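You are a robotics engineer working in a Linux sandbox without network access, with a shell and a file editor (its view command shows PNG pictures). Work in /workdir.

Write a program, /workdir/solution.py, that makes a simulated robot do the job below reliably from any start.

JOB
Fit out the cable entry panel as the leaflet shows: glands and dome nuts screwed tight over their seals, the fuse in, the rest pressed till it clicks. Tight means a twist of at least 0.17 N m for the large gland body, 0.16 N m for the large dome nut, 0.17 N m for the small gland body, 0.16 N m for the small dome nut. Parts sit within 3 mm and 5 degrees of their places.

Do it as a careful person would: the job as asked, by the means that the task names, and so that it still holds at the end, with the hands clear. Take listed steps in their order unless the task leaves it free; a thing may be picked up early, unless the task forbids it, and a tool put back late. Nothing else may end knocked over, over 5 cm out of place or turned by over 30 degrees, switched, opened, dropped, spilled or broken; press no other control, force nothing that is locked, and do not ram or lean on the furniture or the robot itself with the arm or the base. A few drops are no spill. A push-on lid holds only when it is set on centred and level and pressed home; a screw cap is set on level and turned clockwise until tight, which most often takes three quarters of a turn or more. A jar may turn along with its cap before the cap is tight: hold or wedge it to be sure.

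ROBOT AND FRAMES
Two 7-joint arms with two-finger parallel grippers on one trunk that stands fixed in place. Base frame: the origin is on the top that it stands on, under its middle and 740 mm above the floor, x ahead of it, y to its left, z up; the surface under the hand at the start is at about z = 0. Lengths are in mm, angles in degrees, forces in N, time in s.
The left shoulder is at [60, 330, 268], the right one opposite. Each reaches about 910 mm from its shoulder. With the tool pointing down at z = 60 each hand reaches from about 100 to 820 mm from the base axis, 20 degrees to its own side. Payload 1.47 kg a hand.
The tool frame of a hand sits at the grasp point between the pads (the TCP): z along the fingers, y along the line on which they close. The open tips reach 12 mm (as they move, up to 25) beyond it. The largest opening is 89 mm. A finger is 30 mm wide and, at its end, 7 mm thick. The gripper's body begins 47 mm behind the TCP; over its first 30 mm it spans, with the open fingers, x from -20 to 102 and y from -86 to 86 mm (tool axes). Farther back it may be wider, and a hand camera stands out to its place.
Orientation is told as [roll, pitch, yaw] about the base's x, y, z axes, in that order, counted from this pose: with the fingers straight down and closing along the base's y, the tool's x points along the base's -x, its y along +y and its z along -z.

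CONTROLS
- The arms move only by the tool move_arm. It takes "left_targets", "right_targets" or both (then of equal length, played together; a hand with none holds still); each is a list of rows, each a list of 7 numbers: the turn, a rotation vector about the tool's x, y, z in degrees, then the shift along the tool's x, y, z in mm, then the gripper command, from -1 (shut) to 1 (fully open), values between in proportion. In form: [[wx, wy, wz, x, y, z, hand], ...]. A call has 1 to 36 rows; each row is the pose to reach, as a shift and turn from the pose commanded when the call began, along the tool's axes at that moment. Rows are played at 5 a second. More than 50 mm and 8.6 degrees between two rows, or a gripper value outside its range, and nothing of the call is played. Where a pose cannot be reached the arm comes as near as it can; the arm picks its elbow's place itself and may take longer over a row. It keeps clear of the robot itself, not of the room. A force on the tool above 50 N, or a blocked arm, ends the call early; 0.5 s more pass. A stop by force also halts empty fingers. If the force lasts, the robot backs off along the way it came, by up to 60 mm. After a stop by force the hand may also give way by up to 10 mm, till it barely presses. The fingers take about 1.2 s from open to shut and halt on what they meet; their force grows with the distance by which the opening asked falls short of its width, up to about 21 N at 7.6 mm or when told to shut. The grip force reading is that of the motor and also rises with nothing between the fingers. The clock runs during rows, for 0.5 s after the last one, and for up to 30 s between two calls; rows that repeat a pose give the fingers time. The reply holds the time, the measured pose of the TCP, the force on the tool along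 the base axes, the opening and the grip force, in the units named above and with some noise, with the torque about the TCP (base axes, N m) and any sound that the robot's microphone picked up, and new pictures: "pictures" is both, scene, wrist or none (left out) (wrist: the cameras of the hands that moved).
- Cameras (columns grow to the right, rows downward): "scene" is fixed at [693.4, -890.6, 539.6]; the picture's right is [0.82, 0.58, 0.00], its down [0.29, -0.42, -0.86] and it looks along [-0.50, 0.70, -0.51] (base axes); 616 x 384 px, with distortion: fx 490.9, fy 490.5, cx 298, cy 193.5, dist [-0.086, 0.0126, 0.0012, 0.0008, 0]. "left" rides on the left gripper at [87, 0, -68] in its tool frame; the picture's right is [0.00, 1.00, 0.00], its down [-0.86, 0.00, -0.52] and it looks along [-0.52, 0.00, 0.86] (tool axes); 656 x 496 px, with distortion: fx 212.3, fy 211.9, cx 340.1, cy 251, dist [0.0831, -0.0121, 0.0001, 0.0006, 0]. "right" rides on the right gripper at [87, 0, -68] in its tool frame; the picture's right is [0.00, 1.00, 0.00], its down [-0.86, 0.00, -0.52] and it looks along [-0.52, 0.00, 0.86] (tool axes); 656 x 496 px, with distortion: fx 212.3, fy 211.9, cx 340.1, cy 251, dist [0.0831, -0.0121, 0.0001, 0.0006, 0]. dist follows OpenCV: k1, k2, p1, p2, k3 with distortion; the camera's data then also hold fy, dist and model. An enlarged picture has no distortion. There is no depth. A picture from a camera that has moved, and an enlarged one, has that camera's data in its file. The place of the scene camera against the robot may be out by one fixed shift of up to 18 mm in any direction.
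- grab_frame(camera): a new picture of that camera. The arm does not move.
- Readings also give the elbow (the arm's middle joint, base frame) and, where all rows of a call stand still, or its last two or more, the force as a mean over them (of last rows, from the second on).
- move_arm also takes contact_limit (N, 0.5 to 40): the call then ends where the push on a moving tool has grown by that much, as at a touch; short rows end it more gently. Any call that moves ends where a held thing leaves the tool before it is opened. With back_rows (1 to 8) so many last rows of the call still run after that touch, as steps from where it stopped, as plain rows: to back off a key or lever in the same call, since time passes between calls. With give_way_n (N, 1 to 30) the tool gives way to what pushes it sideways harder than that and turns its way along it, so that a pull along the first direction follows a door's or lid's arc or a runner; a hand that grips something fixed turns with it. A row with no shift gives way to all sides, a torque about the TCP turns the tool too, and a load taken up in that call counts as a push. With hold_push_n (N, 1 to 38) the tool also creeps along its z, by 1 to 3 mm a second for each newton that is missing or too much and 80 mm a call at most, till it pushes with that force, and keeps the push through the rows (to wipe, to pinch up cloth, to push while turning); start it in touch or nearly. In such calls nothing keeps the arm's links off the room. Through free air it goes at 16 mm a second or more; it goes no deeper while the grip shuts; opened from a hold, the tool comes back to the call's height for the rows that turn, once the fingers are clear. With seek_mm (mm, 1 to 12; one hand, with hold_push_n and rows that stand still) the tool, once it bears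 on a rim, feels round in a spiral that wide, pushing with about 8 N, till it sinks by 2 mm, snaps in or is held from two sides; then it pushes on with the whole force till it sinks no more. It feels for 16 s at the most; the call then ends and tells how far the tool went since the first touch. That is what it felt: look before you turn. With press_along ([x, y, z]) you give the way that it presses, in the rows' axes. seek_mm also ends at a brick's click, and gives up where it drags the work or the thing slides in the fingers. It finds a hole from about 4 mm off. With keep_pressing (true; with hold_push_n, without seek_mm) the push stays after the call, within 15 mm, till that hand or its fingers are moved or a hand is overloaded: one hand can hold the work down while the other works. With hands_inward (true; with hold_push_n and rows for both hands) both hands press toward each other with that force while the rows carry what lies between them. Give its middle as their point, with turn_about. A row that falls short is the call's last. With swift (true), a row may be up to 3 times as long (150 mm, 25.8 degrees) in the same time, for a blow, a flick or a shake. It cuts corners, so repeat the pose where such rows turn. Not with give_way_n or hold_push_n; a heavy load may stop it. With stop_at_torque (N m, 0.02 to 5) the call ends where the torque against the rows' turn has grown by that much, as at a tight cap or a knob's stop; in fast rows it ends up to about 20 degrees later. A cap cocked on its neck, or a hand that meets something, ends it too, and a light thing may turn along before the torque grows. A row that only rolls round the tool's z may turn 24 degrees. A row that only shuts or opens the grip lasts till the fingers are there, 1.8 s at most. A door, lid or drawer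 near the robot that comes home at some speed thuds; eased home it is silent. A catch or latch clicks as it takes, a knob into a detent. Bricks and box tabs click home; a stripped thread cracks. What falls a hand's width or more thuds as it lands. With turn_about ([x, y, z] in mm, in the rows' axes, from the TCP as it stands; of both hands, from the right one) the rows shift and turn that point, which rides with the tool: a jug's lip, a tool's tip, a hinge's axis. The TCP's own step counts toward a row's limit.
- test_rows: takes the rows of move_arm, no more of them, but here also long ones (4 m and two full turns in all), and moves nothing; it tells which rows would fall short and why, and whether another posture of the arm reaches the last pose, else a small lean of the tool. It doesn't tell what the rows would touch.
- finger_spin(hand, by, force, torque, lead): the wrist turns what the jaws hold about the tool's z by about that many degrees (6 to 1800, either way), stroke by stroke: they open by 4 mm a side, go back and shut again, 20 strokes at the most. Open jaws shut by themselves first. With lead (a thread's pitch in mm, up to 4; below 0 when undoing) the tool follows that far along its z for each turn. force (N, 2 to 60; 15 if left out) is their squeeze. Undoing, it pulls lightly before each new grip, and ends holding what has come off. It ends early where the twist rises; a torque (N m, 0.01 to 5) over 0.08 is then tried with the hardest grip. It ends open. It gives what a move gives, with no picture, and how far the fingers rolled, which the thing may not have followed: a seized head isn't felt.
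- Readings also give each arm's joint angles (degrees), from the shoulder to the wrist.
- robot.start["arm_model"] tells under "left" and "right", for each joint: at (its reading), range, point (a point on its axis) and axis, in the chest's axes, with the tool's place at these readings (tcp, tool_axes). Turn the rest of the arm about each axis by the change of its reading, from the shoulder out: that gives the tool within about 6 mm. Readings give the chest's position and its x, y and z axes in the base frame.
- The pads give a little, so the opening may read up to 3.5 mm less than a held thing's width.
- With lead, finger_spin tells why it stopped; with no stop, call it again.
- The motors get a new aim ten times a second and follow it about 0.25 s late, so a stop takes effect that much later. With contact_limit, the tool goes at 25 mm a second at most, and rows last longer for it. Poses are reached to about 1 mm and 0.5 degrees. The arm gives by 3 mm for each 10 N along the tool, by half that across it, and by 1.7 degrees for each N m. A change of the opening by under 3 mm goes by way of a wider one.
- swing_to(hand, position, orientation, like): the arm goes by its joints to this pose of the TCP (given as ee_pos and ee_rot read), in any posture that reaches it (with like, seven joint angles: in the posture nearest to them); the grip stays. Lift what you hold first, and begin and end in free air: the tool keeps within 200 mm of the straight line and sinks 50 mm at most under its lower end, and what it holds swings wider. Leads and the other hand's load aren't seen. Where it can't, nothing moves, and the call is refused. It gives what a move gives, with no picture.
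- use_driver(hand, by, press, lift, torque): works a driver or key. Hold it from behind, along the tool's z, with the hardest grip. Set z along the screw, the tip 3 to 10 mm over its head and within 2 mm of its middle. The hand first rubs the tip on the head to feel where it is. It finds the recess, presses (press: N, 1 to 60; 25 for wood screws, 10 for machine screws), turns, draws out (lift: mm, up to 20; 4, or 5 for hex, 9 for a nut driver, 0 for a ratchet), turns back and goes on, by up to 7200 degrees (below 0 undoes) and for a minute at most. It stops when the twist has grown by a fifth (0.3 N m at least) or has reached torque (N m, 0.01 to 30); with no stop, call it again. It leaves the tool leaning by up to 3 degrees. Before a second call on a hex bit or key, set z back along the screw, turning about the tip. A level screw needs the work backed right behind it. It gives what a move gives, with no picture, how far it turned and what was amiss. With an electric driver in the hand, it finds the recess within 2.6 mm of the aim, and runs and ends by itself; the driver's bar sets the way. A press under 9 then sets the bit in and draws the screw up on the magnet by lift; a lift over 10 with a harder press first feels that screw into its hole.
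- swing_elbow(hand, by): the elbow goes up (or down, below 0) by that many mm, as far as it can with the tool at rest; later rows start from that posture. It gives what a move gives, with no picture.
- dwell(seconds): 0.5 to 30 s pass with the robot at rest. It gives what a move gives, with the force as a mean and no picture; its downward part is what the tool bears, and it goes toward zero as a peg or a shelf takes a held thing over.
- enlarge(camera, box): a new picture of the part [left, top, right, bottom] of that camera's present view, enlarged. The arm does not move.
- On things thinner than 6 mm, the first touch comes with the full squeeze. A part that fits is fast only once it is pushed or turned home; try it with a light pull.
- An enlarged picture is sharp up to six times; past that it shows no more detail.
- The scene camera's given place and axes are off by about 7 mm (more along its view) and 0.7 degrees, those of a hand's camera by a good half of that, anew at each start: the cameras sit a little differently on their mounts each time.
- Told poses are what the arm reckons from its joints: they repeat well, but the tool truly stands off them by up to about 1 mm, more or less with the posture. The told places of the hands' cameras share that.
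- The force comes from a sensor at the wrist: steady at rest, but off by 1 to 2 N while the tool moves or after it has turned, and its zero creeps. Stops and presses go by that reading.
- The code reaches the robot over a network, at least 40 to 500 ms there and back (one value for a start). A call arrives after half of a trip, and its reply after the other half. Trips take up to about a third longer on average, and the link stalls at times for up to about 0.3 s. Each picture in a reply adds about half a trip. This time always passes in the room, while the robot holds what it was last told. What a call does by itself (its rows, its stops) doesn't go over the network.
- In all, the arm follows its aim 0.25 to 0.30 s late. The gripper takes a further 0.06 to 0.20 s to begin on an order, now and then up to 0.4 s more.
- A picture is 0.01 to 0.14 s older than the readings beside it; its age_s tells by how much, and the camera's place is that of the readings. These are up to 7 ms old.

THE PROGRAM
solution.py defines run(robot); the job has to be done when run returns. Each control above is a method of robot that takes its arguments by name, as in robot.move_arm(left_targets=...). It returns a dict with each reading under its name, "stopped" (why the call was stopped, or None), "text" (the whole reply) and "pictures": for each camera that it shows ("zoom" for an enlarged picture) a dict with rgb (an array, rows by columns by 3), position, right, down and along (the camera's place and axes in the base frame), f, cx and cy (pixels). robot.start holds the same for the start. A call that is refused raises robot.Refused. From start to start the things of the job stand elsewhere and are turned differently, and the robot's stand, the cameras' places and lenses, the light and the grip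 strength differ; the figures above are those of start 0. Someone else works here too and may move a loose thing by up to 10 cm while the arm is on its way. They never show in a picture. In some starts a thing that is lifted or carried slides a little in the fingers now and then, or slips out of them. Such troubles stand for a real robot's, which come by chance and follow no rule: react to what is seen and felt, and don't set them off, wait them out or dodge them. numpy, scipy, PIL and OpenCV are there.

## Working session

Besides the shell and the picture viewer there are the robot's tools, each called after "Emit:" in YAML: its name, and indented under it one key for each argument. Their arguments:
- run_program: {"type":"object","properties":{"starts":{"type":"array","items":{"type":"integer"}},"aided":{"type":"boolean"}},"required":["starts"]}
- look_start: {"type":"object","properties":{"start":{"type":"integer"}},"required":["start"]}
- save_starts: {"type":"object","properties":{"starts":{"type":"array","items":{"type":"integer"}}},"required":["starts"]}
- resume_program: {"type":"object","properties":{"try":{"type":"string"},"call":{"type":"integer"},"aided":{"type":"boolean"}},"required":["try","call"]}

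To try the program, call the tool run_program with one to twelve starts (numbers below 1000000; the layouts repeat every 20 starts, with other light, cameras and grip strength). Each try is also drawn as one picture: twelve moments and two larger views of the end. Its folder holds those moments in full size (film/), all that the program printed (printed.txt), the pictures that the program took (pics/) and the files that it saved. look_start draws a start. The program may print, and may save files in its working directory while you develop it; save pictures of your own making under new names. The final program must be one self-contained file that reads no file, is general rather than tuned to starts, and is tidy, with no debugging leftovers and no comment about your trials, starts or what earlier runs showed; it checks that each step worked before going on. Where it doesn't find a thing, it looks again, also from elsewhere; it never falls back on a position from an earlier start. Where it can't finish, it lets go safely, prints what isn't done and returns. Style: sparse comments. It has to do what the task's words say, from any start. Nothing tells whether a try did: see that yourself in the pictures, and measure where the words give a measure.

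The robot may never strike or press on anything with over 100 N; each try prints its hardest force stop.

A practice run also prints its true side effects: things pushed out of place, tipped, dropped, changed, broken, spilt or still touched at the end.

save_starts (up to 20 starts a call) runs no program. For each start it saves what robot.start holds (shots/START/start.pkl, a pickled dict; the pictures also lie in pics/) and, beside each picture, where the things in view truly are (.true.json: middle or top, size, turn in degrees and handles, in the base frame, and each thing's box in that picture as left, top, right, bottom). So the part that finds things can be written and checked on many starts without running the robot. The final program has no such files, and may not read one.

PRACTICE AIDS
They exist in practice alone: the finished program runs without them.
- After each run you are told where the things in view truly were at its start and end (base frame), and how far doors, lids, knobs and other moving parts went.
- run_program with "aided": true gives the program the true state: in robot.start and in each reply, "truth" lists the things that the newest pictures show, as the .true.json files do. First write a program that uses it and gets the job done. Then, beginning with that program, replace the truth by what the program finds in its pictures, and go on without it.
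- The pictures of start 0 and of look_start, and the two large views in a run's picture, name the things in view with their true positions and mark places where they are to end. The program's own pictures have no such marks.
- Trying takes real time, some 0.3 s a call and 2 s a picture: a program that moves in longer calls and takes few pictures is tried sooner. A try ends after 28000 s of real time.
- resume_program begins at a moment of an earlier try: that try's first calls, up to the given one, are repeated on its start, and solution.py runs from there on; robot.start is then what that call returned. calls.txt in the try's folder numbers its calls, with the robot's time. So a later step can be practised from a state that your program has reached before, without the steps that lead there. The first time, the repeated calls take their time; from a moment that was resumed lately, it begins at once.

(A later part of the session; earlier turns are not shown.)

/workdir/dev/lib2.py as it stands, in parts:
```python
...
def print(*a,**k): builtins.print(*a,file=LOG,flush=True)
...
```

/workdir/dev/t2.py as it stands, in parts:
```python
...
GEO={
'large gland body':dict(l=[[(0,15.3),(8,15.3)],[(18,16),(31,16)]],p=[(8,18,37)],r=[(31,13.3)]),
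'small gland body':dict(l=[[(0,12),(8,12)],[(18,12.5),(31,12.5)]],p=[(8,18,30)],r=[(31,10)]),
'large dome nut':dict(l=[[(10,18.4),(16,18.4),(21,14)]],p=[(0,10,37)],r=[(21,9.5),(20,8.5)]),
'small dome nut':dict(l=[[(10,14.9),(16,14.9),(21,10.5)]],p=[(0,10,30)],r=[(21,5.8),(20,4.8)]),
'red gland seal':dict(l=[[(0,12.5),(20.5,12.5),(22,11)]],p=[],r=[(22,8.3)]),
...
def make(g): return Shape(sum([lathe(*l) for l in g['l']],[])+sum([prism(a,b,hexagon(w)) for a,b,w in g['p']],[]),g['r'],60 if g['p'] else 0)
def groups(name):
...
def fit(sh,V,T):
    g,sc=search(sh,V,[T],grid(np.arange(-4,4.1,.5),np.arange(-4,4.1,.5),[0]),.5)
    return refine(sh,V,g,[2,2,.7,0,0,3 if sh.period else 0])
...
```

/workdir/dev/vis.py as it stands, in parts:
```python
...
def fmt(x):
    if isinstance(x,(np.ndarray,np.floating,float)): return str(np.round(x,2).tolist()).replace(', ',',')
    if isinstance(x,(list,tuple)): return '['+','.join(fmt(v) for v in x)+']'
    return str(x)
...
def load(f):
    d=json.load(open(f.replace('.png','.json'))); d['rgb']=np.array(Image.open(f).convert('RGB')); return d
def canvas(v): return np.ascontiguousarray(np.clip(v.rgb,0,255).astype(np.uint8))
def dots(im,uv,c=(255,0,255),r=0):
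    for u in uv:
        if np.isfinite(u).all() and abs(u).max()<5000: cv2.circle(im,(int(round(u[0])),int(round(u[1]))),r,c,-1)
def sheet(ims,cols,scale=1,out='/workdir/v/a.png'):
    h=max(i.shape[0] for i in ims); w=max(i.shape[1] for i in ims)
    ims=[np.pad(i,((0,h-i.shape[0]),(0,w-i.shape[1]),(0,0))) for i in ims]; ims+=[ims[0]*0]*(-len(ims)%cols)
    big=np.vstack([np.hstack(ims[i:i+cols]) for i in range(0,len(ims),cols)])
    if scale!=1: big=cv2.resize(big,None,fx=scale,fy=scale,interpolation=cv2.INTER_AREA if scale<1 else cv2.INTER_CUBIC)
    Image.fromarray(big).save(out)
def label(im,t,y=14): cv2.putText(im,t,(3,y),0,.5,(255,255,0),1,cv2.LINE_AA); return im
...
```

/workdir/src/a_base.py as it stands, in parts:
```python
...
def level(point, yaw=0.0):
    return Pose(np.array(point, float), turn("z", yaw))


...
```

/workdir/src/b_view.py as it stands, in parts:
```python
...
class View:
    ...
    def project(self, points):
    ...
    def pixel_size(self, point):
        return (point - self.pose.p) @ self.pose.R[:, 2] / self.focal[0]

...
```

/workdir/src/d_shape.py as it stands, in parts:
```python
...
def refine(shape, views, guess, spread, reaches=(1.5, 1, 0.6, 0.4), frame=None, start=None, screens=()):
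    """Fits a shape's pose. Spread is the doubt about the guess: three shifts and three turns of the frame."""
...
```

```bash
cd /workdir && cat src/h_cell.py dev/hooks.py dev/x_data.py dev/vis.py dev/t2.py dev/build.sh
```

```text
# ---------------------------------------------------------------- the work place

MAX_TWIST = 165.0
SURVEY = [(430, -10, 0), (430, -55, 0), (430, -90, 0), (430, 35, 0)]


class Cell:
    """The working arm with what it knows of its surroundings."""

    def __init__(self, robot):
        self.robot = robot
        self.arm = self.panel = self.leaflet = None
        self.things = {}

    def boxes(self, without=()):
        boxes = TRUNK + fixture_boxes(self.panel) + leaflet_boxes(self.leaflet)
        return boxes + [box for name, box in self.things.items() if name not in without]

    def routes(self, goal):
        """Ways to a hanging pose, lowest first: up, across straight or in an arc, and down."""
        arm = self.arm
        start, twists = arm.aim, (arm.wound(), arm.twist(goal))
        radii = [np.linalg.norm((pose.p - arm.shoulder)[:2]) for pose in (start, goal)]
        azimuths = [arm.azimuth(pose.p) for pose in (start, goal)]
        lowest = max(start.p[2], goal.p[2])
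        shares = np.linspace(0, 1, 200)
        for z in [lowest] + [z for z in (125, 150, 190, 250, 330) if z > lowest + 10]:
            straight = at_height((start.p + shares[:, None] * (goal.p - start.p))[:, :2], z)
            angles = np.radians(np.interp(shares, [0, 1], azimuths))
            ways = [straight]
            for pull in (0, 70, 140):
                radius = np.interp(shares, [0, 1], radii) - pull * np.sin(np.pi * shares)
                ways.append(arm.shoulder + at_height(radius[:, None] * np.c_[np.cos(angles), np.sin(angles)], z))
            for way in ways:
                if np.linalg.norm((way - arm.shoulder)[:, :2], axis=1).min() < min(*radii, 230) - 15:
                    continue
                twist = np.interp(shares, [0, 1], twists)
                yaws = np.degrees(np.arctan2(*(way - arm.shoulder).T[1::-1])) + twist
                cost = np.maximum(np.linalg.norm(np.diff(way, axis=0), axis=1) / 45, np.abs(np.diff(yaws)) / 8)
                cost = np.r_[0, np.cumsum(cost + 1e-6)]
                marks = np.interp(np.linspace(0, cost[-1], int(cost[-1]) + 2), cost, shares)
                across = [arm.posed(np.array([np.interp(mark, shares, axis) for axis in way.T]),
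                                    np.interp(mark, shares, twist)) for mark in marks]
                up = arm.line(across[0]) if z > start.p[2] + 3 else []
                down = arm.line(goal, start=across[-1]) if z > goal.p[2] + 0.01 else []
                yield up, across[1:], down

    def travel(self, goal, load=None, without=()):
        """Takes the first clear way to the goal. False if there is none or the arm was stopped on it."""
        arm, boxes = self.arm, self.boxes(without)
        points = hand_points(arm.opening) if load is None else np.vstack([hand_points(arm.opening), load])
        margin = min(12.0, 0.8 * clearances(boxes, [arm.aim, goal], points).min())
        for up, across, down in self.routes(goal):
            poses = up + across + down
            between = [a.toward(b, 0.5) for a, b in zip([arm.aim] + poses, poses)]
            if clearances(boxes, poses + between, points).min() >= min(margin, margin * 1.5) and arm.reaches(poses):
                trace("  travel", goal.p, arm.twist(goal), "at", across[0].p[2])
                return arm.glide(poses)
        trace("  no way to", goal.p, arm.twist(goal))
        return False

    def overhead(self, radius, azimuth, twist):
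        """Swings high above everything to a survey pose and takes a picture."""
        arm = self.arm
        arm.go(Pose(np.r_[arm.aim.p[:2], max(arm.aim.p[2], 340.0)], arm.aim.R))
        goal = arm.posed(arm.shoulder + level([0, 0, 340], arm.sign * azimuth)([radius, 0, 0]), twist)
        for up, across, down in self.routes(goal):
            if arm.reaches(up + across + down):
                arm.glide(up + across + down)
                break
        return arm.picture()

    def choose_arm(self):
        """Takes the arm nearer to the panel and lifts the other out of the way."""
        arms = [Arm(self.robot, side) for side in ("left", "right")]
        panel = find_panel([View(picture) for picture in self.robot.start["pictures"].values()])
        for arm in arms:
            arm.go(Pose(np.r_[arm.aim.p[:2], 380.0], arm.aim.R))
        for twist in (0, 90, -90):
            if panel is None:
                for arm in arms:
                    arm.roll(arm.wound() - twist, rest=1)
                scene = View(self.robot.grab_frame(camera="scene")["pictures"]["scene"])
                panel = find_panel([arm.picture() for arm in arms] + [scene])
        if panel is None:
            raise Trouble("the panel was not found")
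        self.arm, idle = sorted(arms, key=lambda arm: np.linalg.norm(panel.p - arm.shoulder))
        outward = unit((idle.aim.p - idle.shoulder) * [1, 1, 0])
        idle.go(Pose(idle.shoulder + 330 * outward + 780 * UP, spin(90 * np.cross(outward, UP)) @ idle.aim.R))

    def get_bearings(self):
        """Finds panel and leaflet and calibrates the hand camera on the panel's holes."""
        arm = self.arm
        arm.jaws(88.8)
        views = [self.overhead(*pose) for pose in SURVEY]
        arm.lens.table = np.median([view.table_colour() for view in views], axis=0)
        for view in views:
            view.table = arm.lens.table
        for extra in ((360, -30, 90), (360, -30, -90), None):
            self.panel = find_panel(views)
            if self.panel is not None:
                arm.mount, self.panel, support = calibrate(views, self.panel)
                self.leaflet = find_leaflet(views, self.panel)
                if self.leaflet is not None and support > 0.4:
                    break
            if extra is None:
                raise Trouble("the panel and the leaflet could not be made out")
            views.append(self.overhead(*extra))
        corners = self.panel(at_height(rectangle(118, 68), 0))
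        for z in (135, 170):
            near = []
            for twist in (-135, -45, 45, 135):
                goal = arm.posed(self.panel.p, twist)
                if self.travel(arm.posed(np.r_[goal([-50, 0, 0])[:2], z], twist)):
                    near.append(arm.close_up(corners))
            arm.mount, self.panel, support = calibrate(views + near, self.panel)
            if len(near) > 2 and support > 0.6:
                for view in views:
                    view.remount(arm.mount)
                return views
        raise Trouble("the hand camera could not be calibrated")


# ---- dev hooks
import pickle, builtins, time
LOG=open('log.txt','w'); DEV={'t':0,'truth':{},'n':0,'data':[]}
def fmt(x):
    if isinstance(x,Arm):
        a=x; ex=[l[:80] for l in DEV.get('text','').split('\n') if not l.startswith(('left_','right_','t:','chest','left joints','right joints','stopped','stops so'))]
        return f"p{fmt(a.pose.p)} e{fmt(a.pose.p-a.aim.p)} yaw{a.pose.yaw%360:.1f} F{fmt(a.force)} M{a.moment[2]:.2f} o{a.opening} q7 {a.joints[6]} {a.stopped[:75]} {ex or ''}"
    if isinstance(x,Pose): return f"<{fmt(x.p)} y{wrap(x.yaw):.1f} t{min(x.tilt,180-x.tilt):.1f}>"
    if isinstance(x,(np.ndarray,np.floating,float)): return str(np.round(np.asarray(x,float),2).tolist()).replace(', ',',')
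    if isinstance(x,(list,tuple)): return '['+','.join(fmt(v) for v in x)+']'
    if isinstance(x,dict): return '{'+','.join(f'{k}:{fmt(v)}' for k,v in x.items())+'}' if x else ''
    return str(x)
def trace(*a): builtins.print(f"{DEV['t']:.0f}",*map(fmt,a),file=LOG,flush=True)
def keep(kind,*a):
    if kind=='reply':
        r=a[1]; DEV['t']=r['t']; DEV['text']=r['text']
        for t in r.get('truth') or []: DEV['truth'][t['name']]=t
    if kind=='picture':
        DEV['n']+=1; DEV['last']=a[1]; DEV['arm']=a[0]
    if kind=='case':
        pickle.dump(dict(zip(('tag','name','extra'),a),picture=DEV['last'],mount=DEV['arm'].mount,table=DEV['arm'].lens.table,hand=tuple(DEV['arm'].pose),opening=DEV['arm'].opening,truth=DEV['truth'].get(a[1]),t=DEV['t']),open('cases.pkl','ab'))
class Spy:
    def __init__(s,r): s.r=r; s.start=r.start; s.Refused=r.Refused
    def __getattr__(s,n):
        f=getattr(s.r,n)
        def g(**k):
            r=f(**k)
            for t in r.get('truth') or []: DEV['truth'][t['name']]=t
            if n=='test_rows' and 'fall short' in r['text']: trace('   test:',r['text'][:150])
            return r
        return g
def run(robot):
    robot=Spy(robot); c=Cell(robot); c.choose_arm(); views=c.get_bearings(); arm=c.arm
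    T=dict(DEV['truth'])
    pickle.dump(dict(mount=arm.mount,panel=tuple(c.panel),leaflet=tuple(c.leaflet),truth=T,side=arm.side,table=arm.lens.table),open('setup.pkl','wb'))
    for n,t in T.items():
        P=level([*t['centre'][:2],0],t['yaw'])
        if n=='parts block': c.things[n]=block(P,[-60,-20,0],[60,20,16])
        elif n!='leaflet': c.things[n]=column(P,t['size'][0]/2+(5 if n=='mains inlet' else 0),t['foot_top_z'][1])
    todo=[n for n in T if n not in('leaflet','parts block')]
    while todo:
        n=min(todo,key=lambda n:np.linalg.norm(T[n]['centre']-arm.aim.p)); todo.remove(n); t=DEV['truth'][n]
        P=np.array([*t['centre'][:2],0.]); foot,top=t['foot_top_z']; w=t['size'][1]+12; arm.jaws(w+6)
        opts=[]
        for tw in range(-165,166,15):
            g=arm.posed(P+(foot+3+tip_reach(w) if foot==0 else 24+tip_reach(w))*UP,tw)
            cl=clearances(c.boxes([n]),[g,g.shifted(40*UP),g.shifted(90*UP)],hand_points(w)).min()
            opts.append((min(cl,7)-abs(tw-arm.wound())/100,cl,tw))
        _,cl,tw=max(opts); trace('PART',n,P,'twist',tw,'clear',cl,'best',max(o[1] for o in opts))
        g=arm.posed(P+(top+14+tip_reach(w))*UP,tw)
        box=P+grid([-30,30],[-30,30],[foot,top])
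        for off,z in ((87,120),(87,170),(45,130),(45,200)):
            q=Pose(np.r_[g([-off,0,0])[:2],z],g.R)
            if abs(arm.twist(q)-tw)<60 and clearances(c.boxes(),[q],hand_points(w+6))[0]>12 and c.travel(q):
                arm.close_up(box); keep('case','high',n,None); break
        if clearances(c.boxes(),[g],hand_points(w+6))[0]>4 and c.travel(g):
            arm.close_up(P+grid([-25,25],[-25,25],[foot,top])); keep('case','low',n,None)
    c.overhead(330,-45,0)
import sys,glob,pickle,json,time,os
import numpy as np
from PIL import Image
sys.path.insert(0,'/workdir/dev')
def fmt(x):
    if isinstance(x,(np.ndarray,np.floating,float)): return str(np.round(x,2).tolist()).replace(', ',',')
    if isinstance(x,(list,tuple)): return '['+','.join(fmt(v) for v in x)+']'
    return str(x)
QUIET=[False]
def trace(*a):
    if not QUIET[0]: print(*map(fmt,a))
def keep(*a,**k): pass
for f in sorted(glob.glob('/workdir/src/[a-y]_*.py')): exec(compile(open(f).read(),f,'exec'))
def load(f):
    d=json.load(open(f.replace('.png','.json'))); d['rgb']=np.array(Image.open(f).convert('RGB')); return d
def canvas(v): return np.ascontiguousarray(np.clip(v.rgb,0,255).astype(np.uint8))
def dots(im,uv,c=(255,0,255),r=0):
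    for u in uv:
        if np.isfinite(u).all() and abs(u).max()<5000: cv2.circle(im,(int(round(u[0])),int(round(u[1]))),r,c,-1)
def sheet(ims,cols,scale=1,out='/workdir/v/a.png'):
    h=max(i.shape[0] for i in ims); w=max(i.shape[1] for i in ims)
    ims=[np.pad(i,((0,h-i.shape[0]),(0,w-i.shape[1]),(0,0))) for i in ims]; ims+=[ims[0]*0]*(-len(ims)%cols)
    big=np.vstack([np.hstack(ims[i:i+cols]) for i in range(0,len(ims),cols)])
    if scale!=1: big=cv2.resize(big,None,fx=scale,fy=scale,interpolation=cv2.INTER_AREA if scale<1 else cv2.INTER_CUBIC)
    Image.fromarray(big).save(out)
def label(im,t,y=14): cv2.putText(im,t,(3,y),0,.5,(255,255,0),1,cv2.LINE_AA); return im
def cases(pattern):
    out=[]
    for f in sorted(glob.glob(f'/workdir/runs/{pattern}/cases.pkl')):
        with open(f,'rb') as h:
            while True:
                try: c=pickle.load(h)
                except EOFError: break
                c['run']=f.split('/')[-2]; c['hand']=Pose(*c['hand']); out.append(c)
    return out
def view(c): return View(c['picture'],c['mount'],c['table'])
from vis import *
GEO={
'large gland body':dict(l=[[(0,15.3),(8,15.3)],[(18,16),(31,16)]],p=[(8,18,37)],r=[(31,13.3)]),
'small gland body':dict(l=[[(0,12),(8,12)],[(18,12.5),(31,12.5)]],p=[(8,18,30)],r=[(31,10)]),
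'large dome nut':dict(l=[[(10,18.4),(16,18.4),(21,14)]],p=[(0,10,37)],r=[(21,9.5),(20,8.5)]),
'small dome nut':dict(l=[[(10,14.9),(16,14.9),(21,10.5)]],p=[(0,10,30)],r=[(21,5.8),(20,4.8)]),
'red gland seal':dict(l=[[(0,12.5),(20.5,12.5),(22,11)]],p=[],r=[(22,8.3)]),
'blue gland seal':dict(l=[[(0,9),(20.5,9),(22,7.5)]],p=[],r=[(22,4.5)]),
'white grommet':dict(l=[[(0,10.7),(7,10.7)],[(7,15),(15,15),(17,13)]],p=[],r=[(17,6.5),(16,5.5)]),
'fuse cap':dict(l=[[(0,8),(13,8),(14,7)]],p=[],r=[]),
'fuse holder':dict(l=[[(0,6.3),(20,6.3)],[(20,10),(31,10)]],p=[],r=[(31,4.5),(30,3.3)]),
'green indicator':dict(l=[[(0,7.7),(20,7.7)],[(20,11),(27,11),(28,10)],[(28,9.3),(34,9.3),(36,7)]],p=[],r=[]),
'fuse':dict(l=[[(0,3),(31.5,3),(32,2.5)]],p=[],r=[]),
}
def make(g): return Shape(sum([lathe(*l) for l in g['l']],[])+sum([prism(a,b,hexagon(w)) for a,b,w in g['p']],[]),g['r'],60 if g['p'] else 0)
def groups(name):
    G={}
    for c in ALL:
        if c['name']==name: G.setdefault(c['run'],[]).append(c)
    for run,cs in G.items():
        t=cs[-1]['truth']; su=pickle.load(open(f'/workdir/runs/{run}/setup.pkl','rb')); panel=Pose(*su['panel']); V=[]
        if cs[0]['truth']['centre']!=t['centre']: print('MOVED between looks',run,name)
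        for c in cs:
            v=view(c); v.screens=[cuboid(c['hand'],*b) for b in finger_blocks(c['opening'])]+[cuboid(b.pose,-b.half,b.half) for b in fixture_boxes(panel)[:2]]
            if t['foot_top_z'][0]>0: v.screens.append(cuboid(level([*t['centre'][:2],0]),[-20,-20,0],[20,20,15.6]))
            V.append(v)
        yield run,V,level([*t['centre'][:2],t['foot_top_z'][0]],t['yaw'])
ALL=cases('01[67]_*')
def fit(sh,V,T):
    g,sc=search(sh,V,[T],grid(np.arange(-4,4.1,.5),np.arange(-4,4.1,.5),[0]),.5)
    return refine(sh,V,g,[2,2,.7,0,0,3 if sh.period else 0])
if __name__=='__main__':
  tiles=[]
  for n,g in GEO.items():
    sh=make(g); rs=np.arange(0,23,.1); zs=np.arange(37,-1,-.1); acc=np.zeros((len(zs),len(rs))); cnt=acc*0; out=[]
    for run,V,T in groups(n):
        P,su=fit(sh,V,T); out.append(np.r_[P.p-T.p,su])
        if su<.4: continue
        for v in V:
            eye=P.inverse()(v.pose.p)
            if np.hypot(*eye[:2])<50: continue
            a=np.radians(bearing(eye)+np.arange(-180,180,8)); R,Z=np.meshgrid(rs,zs)
            G=[cv2.Sobel(v.rgb,-1,*o)/8 for o in((1,0),(0,1))]
            for an in a:
                d=np.array([np.cos(an),np.sin(an),0]); W=P(R[...,None]*d+Z[...,None]*UP); u=v.project(W); nn=unit(v.project(W+P.R@np.cross(UP,d)*.1)-u)@[[0,-1],[1,0]]
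                e=np.linalg.norm(v.sample(G[0],u)*nn[...,:1]+v.sample(G[1],u)*nn[...,1:],axis=2); acc+=np.nan_to_num(np.tanh(e/5)); cnt+=1
    out=np.array(out); print(n,fmt(np.median(out,0)),fmt(out.std(0)),fmt(out[:,3]))
    im=np.dstack([np.clip(acc/cnt/(acc/cnt).max()*255,0,255).astype(np.uint8)]*3); im=cv2.resize(im,None,fx=1.4,fy=1.4)
    for l in g['l']+[g['r']]:
        for z,r in l: cv2.circle(im,(int(r*14),int((37-z)*14)),2,(255,0,0),-1)
    for r in range(0,23,5): cv2.line(im,(r*14,520),(r*14,531),(0,255,0))
    for z in range(0,37,5): cv2.line(im,(0,(37-z)*14),(8,(37-z)*14),(0,255,0))
    tiles.append(label(im,n))
  sheet(tiles,6)
#!/bin/bash
# build.sh [experiment.py]
cd /workdir; cat src/[a-y]_*.py dev/hooks.py ${1:-src/z_run.py} > solution.py; python3 -c "import ast;ast.parse(open('solution.py').read())"
```

View /workdir/v/a.png

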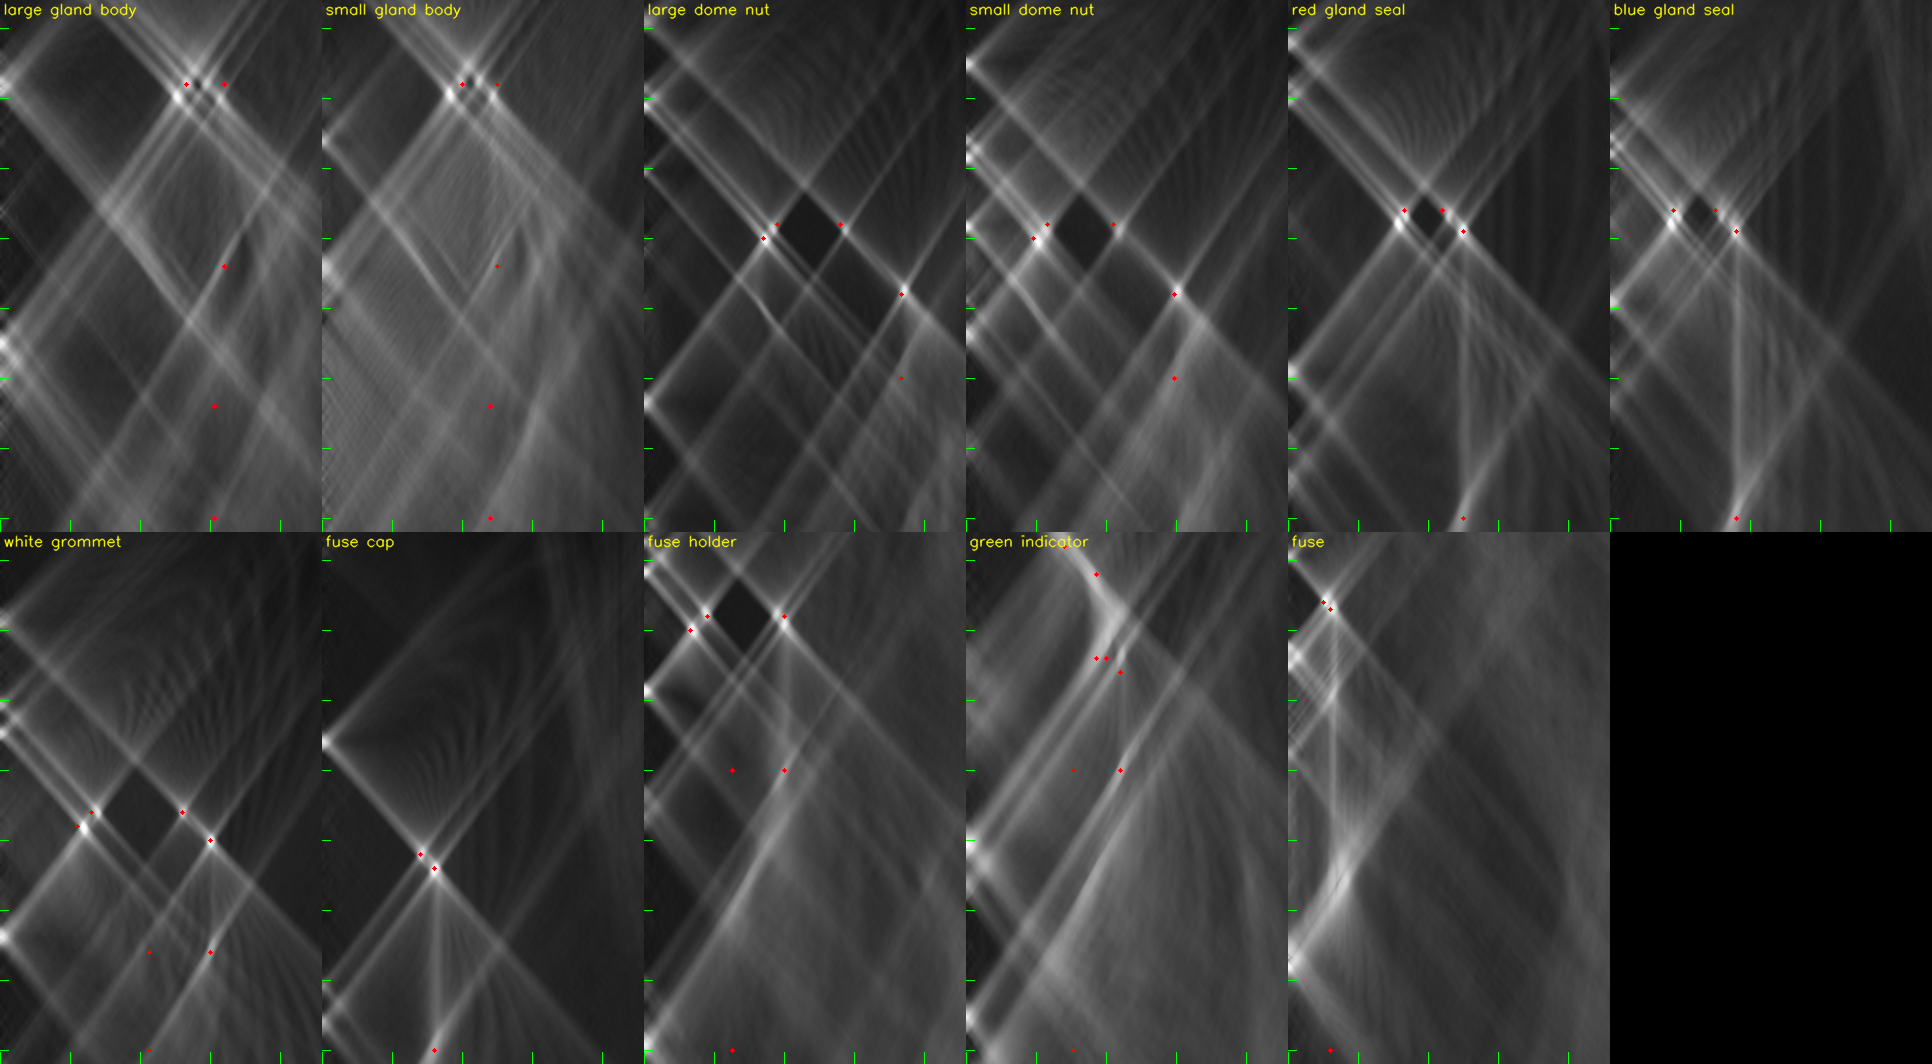

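```bash
cd /workdir && ls runs | tail -30; ls start0/pics; cat dev/m0.py dev/x_thread.py; cat runs/017_start17/log.txt | head -70 | cut -c1-220
```

```text
002_start4
003_start10
004_start10
005_start10
006_start10
007_start10
008_start10
009_start10
010_start10
010_start7
012_start10
012_start30
013_start14
013_start6
014_start10
014_start6
015_start10
016_start15
016_start6
017_start0
017_start1
017_start11
017_start14
017_start17
017_start4
017_start9
000_left.json
000_left.png
000_right.json
000_right.png
000_scene.json
000_scene.png
import numpy as np, pickle, builtins
from scipy.spatial.transform import Rotation
LOG=open('log.txt','w')
def log(*a): builtins.print(*[np.round(x,2).tolist() if isinstance(x,(np.ndarray,float,np.floating)) else x for x in a],file=LOG,flush=True)
DOWN=np.diag([-1.,1,-1])
SHOULDER={'left':np.array([60,330.]),'right':np.array([60,-330.])}
def wrap(a,period=360): return (a+period/2)%period-period/2
def turn(axes,angles): return Rotation.from_euler(axes,angles,degrees=True).as_matrix()
def tool(yaw,lean=0): return turn('z',yaw)@DOWN@turn('y',-lean)
def yaw_of(R): return np.degrees(np.arctan2(-R[0,1],R[1,1]))
def tip(o): return np.sqrt(55**2-(o/2-8.935)**2)-30.04
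class Arm:
    def __init__(s,robot,side):
        s.robot,s.side=robot,side; s.sign=1 if side=='left' else -1; s.grip=1.; s.truth={}
        s.read(robot.start); s.aim=(s.p,s.R); s.fixes=0
    def read(s,r):
        for t in r.get('truth') or []: s.truth[t['name']]=t
        if 'left_ee_pos' not in r: return r
        g=lambda k:np.array(r[s.side+'_'+k],float)
        s.p,s.R=g('ee_pos'),turn('xyz',g('ee_rot'))@DOWN
        s.force,s.moment,s.opening,s.joints=g('contact_force'),g('moment'),float(g('opening')),g('joint angles')
        s.ff=float(g('finger_force')); s.text=r['text']; s.stopped=r['stopped']; s.t=r['t']
        return r
    def say(s,a):
        extra=[l[:90] for l in s.text.split('\n') if not l.startswith(('left_','right_','t:','chest','left joints','right joints','stopped','stops so'))]
        log(a,'t',s.t,s.p,'e',s.p-s.aim[0],'yaw',yaw_of(s.R),'F',s.force,'Mz',s.moment[2],'o',s.opening,s.ff,'q7',s.joints[6],(s.stopped or '')[:70],extra or '')
    def play(s,poses,tag='',free=True,**kw):
        p0,R0=s.aim
        rows=[[*Rotation.from_matrix(R0.T@R).as_rotvec(degrees=True),*(R0.T@(p-p0)),s.grip] if not np.isscalar(R) else None for p,R in poses]
        r=s.read(s.robot.move_arm(**{s.side+'_targets':[[float(v) for v in row] for row in rows]},pictures='none',**kw))
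        s.aim=poses[-1]; s.say(tag)
        if s.stopped or 'hold_push_n' in kw: s.aim=(s.p,s.R); s.fixes=0
        elif free:
            s.fixes+=1; k=1/min(s.fixes,8); p,R=s.aim
            s.aim=(p+k*(s.p-p),Rotation.from_rotvec(k*Rotation.from_matrix(s.R@R.T).as_rotvec()).as_matrix()@R)
        return r
    def line(s,p,R=None,step=40,still=1,tag='go',**kw):
        p0,R0=s.aim; R=R0 if R is None else R; p=np.array(p,float)
        w=Rotation.from_matrix(R0.T@R).as_rotvec()
        n=int(np.ceil(max(np.linalg.norm(p-p0)/step,np.degrees(np.linalg.norm(w))/8,1e-6)))
        P=[(p0+(p-p0)*k/n,R0@Rotation.from_rotvec(w*k/n).as_matrix()) for k in range(1,n+1)]+[(p,R)]*still
        for i in range(0,len(P),36):
            r=s.play(P[i:i+36],tag,**kw)
            if s.stopped: break
        return r
    def jaws(s,o,rows=1,**kw):
        s.grip=float(np.clip(o/44.4-1,-1,1)); return s.play([s.aim]*rows,f'jaws {o}',free=False,**kw)
    def roll(s,deg,lead=0,rate=23,still=0,**kw):
        n=int(np.ceil(abs(deg)/rate)); p0,R0=s.aim
        rows=[[0,0,float(deg*k/n),0,0,float(lead*deg*k/n/360),s.grip] for k in range(1,n+1)]; rows+=rows[-1:]*still
        r=s.read(s.robot.move_arm(**{s.side+'_targets':rows},pictures='none',**kw))
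        s.aim=(p0+R0[:,2]*lead*deg/360,R0@turn('z',deg)); s.say(f'roll {deg} @{rate}')
        if s.stopped: s.aim=(s.aim[0],s.R)
        return r
    def azimuth(s,p):
        d=np.array(p[:2])-SHOULDER[s.side]; return np.degrees(np.arctan2(d[1],d[0]))
    def swing(s,p,yaw):
        az=s.azimuth(p)
        s.read(s.robot.swing_to(hand=s.side,position=[float(v) for v in p],orientation=[0,0,float(wrap(yaw))],like=[float(v) for v in(-s.sign*az,0,0,100,0,80,s.sign*wrap(yaw-az-180))]))
        s.aim=(np.array(p,float),tool(yaw)); s.say('swing'); s.fixes=1
    def tr(s,*names):
        r=s.read(s.robot.grab_frame(camera='scene'))
        for n in names: t=s.truth.get(n); log('   TRUTH',n,t and (t['centre'],t['yaw'],t['tilt'],t['foot_top_z']))
HOLES={'M32':(-85,4),'M25':(-18,4),'ON':(38,28),'FUSE':(38,-22),'DATA':(92,-24),'IN':(92,28)}
def onpanel(q,xy,z):
    a=np.radians(q[2]); return np.array([q[0]+xy[0]*np.cos(a)-xy[1]*np.sin(a),q[1]+xy[0]*np.sin(a)+xy[1]*np.cos(a),z])
def reach(robot):
    a=Arm(robot,'right'); o=Arm(robot,'left'); o.line(o.p+[-100,100,230]); log(o.joints)
    a.line([*a.p[:2],340]); a.swing([250,-150,320],-90); p0,R0=a.aim
    for P,w in(((54,-48,37),30),((55,68,27),42),((28,-87,34),42),((56,-55,34),42),((78,60,37),30),((40,-80,36),42)):
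        for lean in (0,15,30,-20):
            out=''
            for yaw in range(-180,180,15):
                R=tool(yaw,lean); P=np.array(P,float); y=wrap(yaw+90)
                r1=[0,0,float(-y),*map(float,R0.T@(np.array([200,P[1],200])-p0)),w/44.4-1]
                rv=Rotation.from_matrix(R0.T@R).as_rotvec(degrees=True)
                r2=[*map(float,rv),*map(float,R0.T@(P-R[:,2]*120-p0)),w/44.4-1]
                r3=[*map(float,rv),*map(float,R0.T@(P-p0)),w/44.4-1]
                t=robot.test_rows(right_targets=[r2,r3])['text']
                out+='#' if 'every row' in t else '.' if 'no clear posture' in t else '?'
                if out[-1]=='?' and out.count('?')==1: log('    ',t[:300])
            log(P,lean,out)
def run(robot):
    T={t['name']:t for t in robot.start['truth']}
    if T['leaflet']['yaw']>-90: return reach(robot)
    mode=int(round(robot.start['left_ee_pos'][2]*10))
    a=Arm(robot,'left'); o=Arm(robot,'right'); o.line(o.p+[-100,-100,200]); Q=(292.04,133.82,-135.01)
    a.read(robot.grab_frame(camera='left'))
    def pick(n,tipz,w):
        t=a.truth[n]; c=np.array(t['centre'],float); az=a.azimuth(c); yaw=az+180+wrap(t['yaw']-az-180,60)
        a.line([*a.aim[0][:2],200]); a.swing([c[0],c[1],200],yaw); a.jaws(w+14); a.line([c[0],c[1],tipz+tip(w)]); a.jaws(0,2); a.line([c[0],c[1],130])
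        return tipz+tip(w)
    def to(hole,z,q=150):
        P=onpanel(Q,HOLES[hole],z)+[-.5,-.5,0]; yaw=a.azimuth(P)+180+q
        a.line([P[0],P[1],130],tool(yaw-q/2)); a.line([P[0],P[1],125],tool(yaw)); a.line(P+[0,0,12],tool(yaw)); a.line(P+[0,0,3],tool(yaw))
        a.line(P-[0,0,6],tool(yaw),step=.8,contact_limit=3,tag='touch'); return P
    def screw(n,w,P,soft):
        F0=a.force.copy(); z=a.p[2]-.5
        a.aim=(a.p,a.R); a.jaws(w-soft)
        for k in range(4):
            a.roll(285 if k==0 else 300,1.5,still=2); a.jaws(w+10); z-=1.25
            if k==0: a.roll(15)
            a.roll(-300); a.line([P[0],P[1],z],tool(yaw_of(a.R)),still=0,free=False); a.jaws(w-soft,2) if k else None
            if k==0: a.roll(15); a.jaws(w-soft,2)
        a.tr(n)
        for k in range(16):
            a.roll(12,1.5,rate=3,still=3)
            if a.opening>w+1.5 or abs(a.moment[2])>.45: break
        a.tr(n)
    def ramp(n,w,step):
        a.jaws(w+10); t=a.truth[n]; a.roll(-120+wrap(yaw_of(a.R)-t['yaw'],60)); a.jaws(0,3)
        for k in range(14):
            a.roll(step,0,rate=1,still=3)
            if 'crack' in a.text: break
        a.tr(n); a.jaws(w+10); a.line([*a.p[:2],130])
    g=pick('small gland body',10,30); P=to('M25',42+g); screw('small gland body',30,P,3)
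    a.roll(30,0,rate=23,still=3); a.roll(40,0,rate=23,still=3); a.tr('small gland body'); ramp('small gland body',30,1)
    g=pick('large gland body',10,37); P=to('M32',42+g); screw('large gland body',37,P,2)
    a.roll(30,0,rate=23,still=3); a.roll(40,0,rate=23,still=3); a.tr('large gland body'); ramp('large gland body',37,1)
0 panel [286.08,186.04,-133.0] 0.99
1    move 3  p[421.7,482.2,379.5] e[0.1,-0.6,-0.5] yaw0.1 F[0.2,0.2,-0.4] M0.01 o88.8 q7 145.0  
3    move 3  p[383.5,76.9,379.6] e[-0.4,-0.1,-0.4] yaw0.1 F[0.0,-0.1,0.0] M0.00 o88.8 q7 -128.0  
6    move 13  p[265.2,-72.2,780.2] e[-0.23,-0.46,0.2] yaw51.5 F[-0.1,0.1,0.0] M0.01 o88.8 q7 -132.0  
7    move 1  p[421.9,482.3,379.9] e[0.25,-0.2,0.15] yaw0.1 F[0.2,0.4,0.0] M0.00 o88.8 q7 145.0  
8    move 2  p[421.9,482.3,379.9] e[0.25,-0.2,0.15] yaw0.1 F[0.1,0.2,0.0] M0.00 o88.8 q7 145.0  
14    move 26  p[483.1,254.9,340.1] e[-0.37,-0.43,0.1] yaw170.0 F[-0.4,0.0,0.4] M0.01 o88.8 q7 -5.8  
15    move 2  p[483.0,255.1,340.1] e[-0.38,-0.12,0.08] yaw170.0 F[-0.5,-0.1,0.2] M0.01 o88.8 q7 -5.8  
18    move 10  p[306.5,-22.4,340.6] e[-0.14,-0.16,0.6] yaw124.8 F[-0.3,0.1,0.0] M0.02 o88.8 q7 -14.0  
19    move 2  p[306.6,-22.1,340.5] e[-0.01,0.16,0.4] yaw124.9 F[-0.2,0.1,0.3] M0.00 o88.8 q7 -14.1  
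22    move 8  p[59.4,-99.3,340.0] e[-0.6,0.7,0.0] yaw90.2 F[-0.2,0.4,-0.1] M0.01 o88.8 q7 -22.4  
23    move 2  p[59.7,-99.3,340.0] e[-0.2,0.58,0.0] yaw90.2 F[-0.2,0.4,0.0] M0.00 o88.8 q7 -22.4  
28    move 22  p[412.5,576.4,340.2] e[0.26,-0.24,0.2] yaw215.0 F[-0.1,0.2,0.0] M0.01 o88.8 q7 -2.8  
28 panel [289.55,201.12,-137.0] 1.0
28 calibration [0.8,1.19,1.24,0.06,0.03,-0.08,0.01,290.58,202.83,-135.1] 0.75
28 leaflet [451.92,69.08,-136.7] 0.77 0.71
28   travel [338.61,216.71,135.0] -135.0 at 340.03
36    move 31  p[338.3,216.4,135.7] e[-0.31,-0.31,0.7] yaw22.8 F[0.2,0.4,-0.1] M0.01 o88.8 q7 -144.8  
36   travel [276.69,250.86,135.0] -45.0 at 135.12
40    move 14  p[276.7,250.8,135.5] e[0.01,-0.06,0.5] yaw114.9 F[-0.1,0.4,0.0] M0.00 o88.8 q7 -68.8  
40   travel [242.54,188.95,135.0] 45.0 at 135.08
44    move 12  p[242.9,188.8,134.9] e[0.36,-0.15,-0.1] yaw187.0 F[-0.2,0.4,0.2] M0.01 o88.8 q7 4.3  
44   travel [304.46,154.8,135.0] 135.0 at 135.0
47    move 13  p[305.2,155.2,135.4] e[0.74,0.4,0.4] yaw279.6 F[-0.4,0.4,-0.2] M0.01 o88.8 q7 85.3  
47 calibration [-1.05,1.36,-0.1,0.15,0.15,-0.23,0.06,291.32,203.18,-134.89] 0.8
49    move 1  p[305.0,155.3,135.3] e[0.42,0.44,0.23] yaw279.5 F[-0.4,0.5,0.0] M0.01 o38.4 q7 85.2  
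49 PART fuse holder [238.0,-5.0,0.0] twist 135 clear 8.0 best 8.0
49   travel [212.54,-88.19,120.0] 142.94 at 135.07
52    move 8  p[212.0,-88.6,120.5] e[-0.54,-0.41,0.5] yaw252.9 F[-0.1,0.3,0.1] M0.02 o38.4 q7 103.8  
52   travel [238.0,-5.0,73.5] 135.0 at 120.08
54    move 5  p[237.7,-4.9,73.7] e[-0.3,0.1,0.2] yaw252.9 F[0.3,0.2,0.0] M0.01 o38.4 q7 92.2  
56    move 1  p[237.8,-4.9,73.8] e[-0.15,0.08,0.26] yaw252.9 F[0.5,0.3,0.0] M0.01 o24.4 q7 92.2  
56 PART fuse [218.0,-40.0,0.0] twist 135 clear 8.0 best 8.0
56   travel [185.58,-120.74,120.0] 142.55 at 120.0
58    move 6  p[185.6,-121.1,120.7] e[0.02,-0.36,0.7] yaw248.1 F[0.0,0.3,-0.2] M0.01 o24.4 q7 106.4  
58   travel [218.0,-40.0,74.96] 135.0 at 120.12
60    move 5  p[218.1,-39.4,75.3] e[0.1,0.6,0.34] yaw248.0 F[0.2,0.4,-0.1] M0.02 o24.4 q7 95.3  
61    move 1  p[218.2,-39.4,75.3] e[0.18,0.5,0.28] yaw248.0 F[0.1,0.4,-0.1] M0.01 o40.4 q7 95.3  
61 PART green indicator [199.0,-75.0,0.0] twist 135 clear 8.0 best 8.0
61   travel [160.78,-153.16,120.0] 142.16 at 120.0
63    move 5  p[160.3,-153.3,120.2] e[-0.48,-0.14,0.2] yaw243.9 F[0.1,0.3,-0.2] M0.02 o40.4 q7 109.0  
63   travel [199.0,-75.0,78.37] 135.0 at 120.03
65    move 4  p[199.2,-74.7,78.6] e[0.2,0.3,0.23] yaw243.9 F[0.0,0.5,0.2] M0.01 o40.4 q7 98.5  
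66    move 1  p[199.2,-74.8,78.6] e[0.17,0.15,0.2] yaw243.9 F[-0.1,0.5,0.3] M0.02 o48.4 q7 98.6  
66 PART white grommet [130.0,-22.0,0.0] twist 75 clear 13.31 best 13.31
66   travel [43.19,-16.31,170.0] 89.03 at 170.0
69    move 13  p[43.4,-16.5,169.8] e[0.21,-0.19,-0.2] yaw176.5 F[0.0,-0.2,0.0] M0.02 o48.4 q7 56.9  
69   travel [130.0,-22.0,54.62] 75.0 at 169.97
72    move 6  p[130.1,-22.4,55.1] e[0.1,-0.4,0.48] yaw176.2 F[-0.1,0.1,0.0] M0.01 o48.4 q7 51.9  
73    move 1  p[130.1,-22.3,54.9] e[0.08,-0.23,0.2] yaw176.3 F[-0.1,0.1,0.0] M0.01 o34.4 q7 51.9  
73 PART fuse cap [146.0,54.0,0.0] twist 120 clear 9.15 best 9.15
73   travel [87.01,-9.94,170.0] 132.76 at 170.0
76    move 11  p[87.0,-9.3,169.5] e[-0.01,0.64,-0.5] yaw227.3 F[0.2,0.1,0.0] M0.01 o34.4 q7 96.1  
76   travel [146.0,54.0,52.73] 120.0 at 169.92
78    move 6  p[146.5,54.0,53.3] e[0.5,0.0,0.57] yaw227.4 F[0.1,-0.5,0.0] M0.02 o34.4 q7 81.7  
80    move 1  p[146.1,53.6,53.0] e[0.02,-0.4,0.18] yaw227.4 F[-0.1,0.1,-0.1] M0.03 o46.4 q7 81.8  
80 PART mains inlet [115.0,134.0,0.0] twist 105 clear 6.91 best 19.74
80   travel [40.17,89.62,120.0] 125.39 at 120.0
82    move 6  p[40.6,89.3,120.1] e[0.43,-0.32,0.1] yaw210.9 F[-0.6,0.5,0.2] M0.02 o46.4 q7 85.6  
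82   travel [115.0,134.0,64.84] 105.0 at 120.02
85    move 5  p[115.3,134.5,64.5] e[0.3,0.5,-0.34] yaw210.6 F[-0.3,0.0,0.1] M0.02 o46.4 q7 88.9  
86    move 1  p[115.2,134.5,64.5] e[0.15,0.42,-0.28] yaw210.6 F[-0.5,0.0,0.2] M0.02 o43.6 q7 88.9  
86 PART red gland seal [505.0,182.0,0.0] twist 105 clear 14.2 best 17.07
86   travel [499.85,95.15,170.0] 114.7 at 170.0
89    move 14  p[500.1,94.8,170.6] e[0.25,-0.35,0.6] yaw266.6 F[-0.3,0.0,-0.1] M0.02 o43.6 q7 116.6  
89   travel [505.0,182.0,60.12] 105.0 at 170.1
92    move 6  p[505.2,181.4,60.5] e[0.2,-0.6,0.38] yaw266.5 F[-0.3,0.3,-0.2] M0.02 o43.6 q7 107.4  
93    move 1  p[505.1,181.6,60.3] e[0.07,-0.3,0.12] yaw266.5 F[-0.1,0.2,-0.4] M0.02 o55.6 q7 107.4  
93 PART large dome nut [535.0,242.0,0.0] twist 105 clear 30.04 best 30.04
93   travel [541.83,155.27,120.0] 114.44 at 120.0
```

```bash
cd /workdir/dev && cat > t3.py <<'E'
from t2 import *
GEO.update({
'large gland body':dict(l=[[(0,15.3),(8,15.3)],[(18,15.8),(30,15.8),(31,14.8)]],p=[(8,18,37)],r=[(31,13.6),(30,12.7)]),
'small gland body':dict(l=[[(0,12),(8,12)],[(18,12.3),(30,12.3),(31,11.3)]],p=[(8,18,30)],r=[(31,10.1),(30,9.1)]),
})
R={}
for n in ['red gland seal','blue gland seal','white grommet','fuse cap','large gland body','large dome nut','small dome nut','fuse holder']:
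    sh=make(GEO[n])
    for run,V,T in groups(n):
        P,su=fit(sh,V,T)
        singles=[refine(sh,[v],level([*P.p[:2],T.p[2]],P.yaw),[2,2,0,0,0,3 if sh.period else 0])[0].p-T.p for v in V]
        R.setdefault(run,[]).append((n,T.p,P.p-T.p,su,singles))
for run,rows in R.items():
    su=pickle.load(open(f'/workdir/runs/{run}/setup.pkl','rb'))
    e=np.array([r[2] for r in rows]); print(run,su['side'],fmt(su['mount']),'panel',fmt(su['panel'][0]),'mean',fmt(np.median(e,0)),'sd',fmt(e.std(0)))
    if run in('017_start17','017_start0','017_start4'):
        for r in rows: print('    ',r[0],fmt(r[1]),fmt(r[2]),fmt(r[3]),fmt([s[:2] for s in r[4]]))
E
time python3 t3.py
```

```text
016_start15 left [-2.98,-1.68,-7.76,0.0,0.16,-0.68,0.1] panel [291.6,204.47,45.0] mean [0.25,1.02,0.17] sd [0.28,0.52,0.35]
016_start6 right [2.0,-1.37,-6.44,-0.41,0.39,0.29,0.13] panel [290.36,-202.71,45.0] mean [-0.61,0.97,0.93] sd [0.4,0.34,0.4]
017_start0 right [0.75,-0.76,5.33,0.01,-0.1,0.06,0.22] panel [291.0,-202.53,45.0] mean [-0.42,1.57,0.4] sd [0.52,0.62,0.27]
     red gland seal [167.0,-44.0,0.0] [-0.67,1.1,0.43] 0.64 [[-0.68,1.13],[-0.53,0.77]]
     blue gland seal [214.0,52.0,0.0] [-0.76,2.24,0.66] 0.53 [[-0.42,2.28],[-1.07,1.63]]
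     white grommet [386.0,-410.0,0.0] [-0.14,1.22,0.52] 0.55 [[-0.38,1.14],[0.03,0.92]]
     fuse cap [499.0,-386.0,0.0] [-0.5,2.15,0.34] 0.82 [[-0.35,2.22],[-0.37,1.88]]
     large gland body [21.0,-151.0,0.0] [0.34,0.41,-0.2] 0.65 [[0.38,0.37]]
     large dome nut [297.0,-62.0,0.0] [-0.35,1.59,0.74] 0.47 [[-0.14,1.44],[-0.05,1.77]]
     small dome nut [55.0,68.0,0.0] [-1.46,1.56,0.37] 0.44 [[-1.56,1.18]]
     fuse holder [555.0,-281.0,4.0] [0.09,2.37,0.36] 0.63 [[-0.02,2.23],[0.49,2.3]]
017_start1 left [2.47,0.45,2.62,0.39,0.37,0.07,-0.03] panel [292.17,203.34,45.0] mean [1.02,-0.98,0.29] sd [0.74,0.29,0.28]
017_start11 right [4.26,2.73,-1.29,-0.21,-0.49,-0.04,0.02] panel [326.84,-167.07,45.0] mean [0.25,1.0,0.67] sd [0.2,0.32,0.61]
017_start14 left [3.47,-2.38,-2.03,0.4,0.36,-0.35,0.14] panel [291.9,203.08,45.0] mean [0.49,-1.03,0.6] sd [0.28,0.43,0.26]
017_start17 left [-1.05,1.36,-0.1,0.15,0.15,-0.23,0.06] panel [291.32,203.18,45.0] mean [0.21,-0.53,0.74] sd [0.29,0.2,0.34]
     red gland seal [505.0,182.0,0.0] [-0.25,-0.55,0.92] 0.61 [[-0.25,-0.5],[-0.3,-1.42]]
     blue gland seal [494.0,396.0,0.0] [-0.01,-0.93,0.87] 0.54 [[-0.2,-0.78],[0.3,-1.58]]
     white grommet [130.0,-22.0,0.0] [0.44,-0.5,0.6] 0.71 [[0.44,-0.48],[0.04,-0.5]]
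     fuse cap [146.0,54.0,0.0] [0.54,-0.47,0.65] 0.78 [[0.4,-0.3],[0.2,-0.92]]
     large gland body [426.0,400.0,0.0] [0.02,-0.35,0.29] 0.78 [[-0.06,-0.35],[0.23,-0.51]]
     large dome nut [535.0,242.0,0.0] [0.57,-0.65,0.83] 0.45 [[0.48,-0.72],[0.49,-1.26]]
     small dome nut [604.0,398.0,0.0] [0.4,-0.88,1.43] 0.43 [[0.45,-0.69],[1.04,-1.44]]
     fuse holder [238.0,-5.0,4.0] [-0.01,-0.36,0.37] 0.69 [[-0.16,-0.31],[0.05,-0.65]]
017_start4 right [-0.39,3.79,2.18,-0.07,0.36,-0.1,0.35] panel [290.75,-134.37,45.0] mean [0.23,-1.89,0.29] sd [0.55,0.52,0.38]
     red gland seal [124.0,-61.0,0.0] [-1.03,-1.41,-0.18] 0.5 [[-1.05,-1.87],[-0.87,-1.43]]
     blue gland seal [79.0,60.0,0.0] [0.12,-1.98,0.29] 0.52 [[-0.45,-1.8],[0.08,-2.24]]
     white grommet [469.0,-379.0,0.0] [-0.2,-2.89,0.76] 0.52 [[0.25,-2.4],[0.01,-3.27]]
     fuse cap [397.0,-303.0,0.0] [0.1,-2.89,0.24] 0.65 [[-0.12,-2.98],[0.24,-2.99]]
     large gland body [276.0,0.0,0.0] [0.82,-1.81,0.25] 0.75 [[0.82,-1.82],[0.98,-1.62]]
     large dome nut [235.0,121.0,0.0] [0.34,-1.79,1.19] 0.47 [[0.3,-1.27],[0.8,-1.36]]
     small dome nut [277.0,192.0,0.0] [0.69,-1.61,0.32] 0.4 [[0.63,-1.28],[0.73,-1.67]]
     fuse holder [445.0,-135.0,4.0] [0.51,-2.05,0.29] 0.7 [[0.57,-1.9],[0.64,-2.21]]
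017_start9 right [1.51,1.19,5.43,0.14,-0.5,0.24,0.21] panel [326.78,-167.5,45.0] mean [0.18,0.97,0.31] sd [0.31,0.3,0.26]
real	0m6.303s
user	0m5.816s
sys	0m0.623s
```

```bash
cd /workdir/dev && cat > t4.py <<'E'
from t2 import *
ims=[]
for run,V,T in groups('mains inlet'):
    for v in V:
        im=canvas(v); c=v.project(T([0,0,16])); s=int(30/v.pixel_size(T([0,0,16])))
        M=np.array([[1,0,s-c[0]],[0,1,s-c[1]]])*190/s
        im=cv2.warpAffine(im,M,(380,380),flags=cv2.INTER_CUBIC); im=(255*(im/255.)**.6).astype(np.uint8)
        a=v.project(T([[0,0,27],[0,22,27]]))@M[:,:2].T+M[:,2]
        dots(im,a[1:],(255,0,0),3)
        ims.append(label(im,run))
sheet(ims[:15],5)
E
python3 t4.py
```

```text
MOVED between looks 017_start17 mains inlet
```

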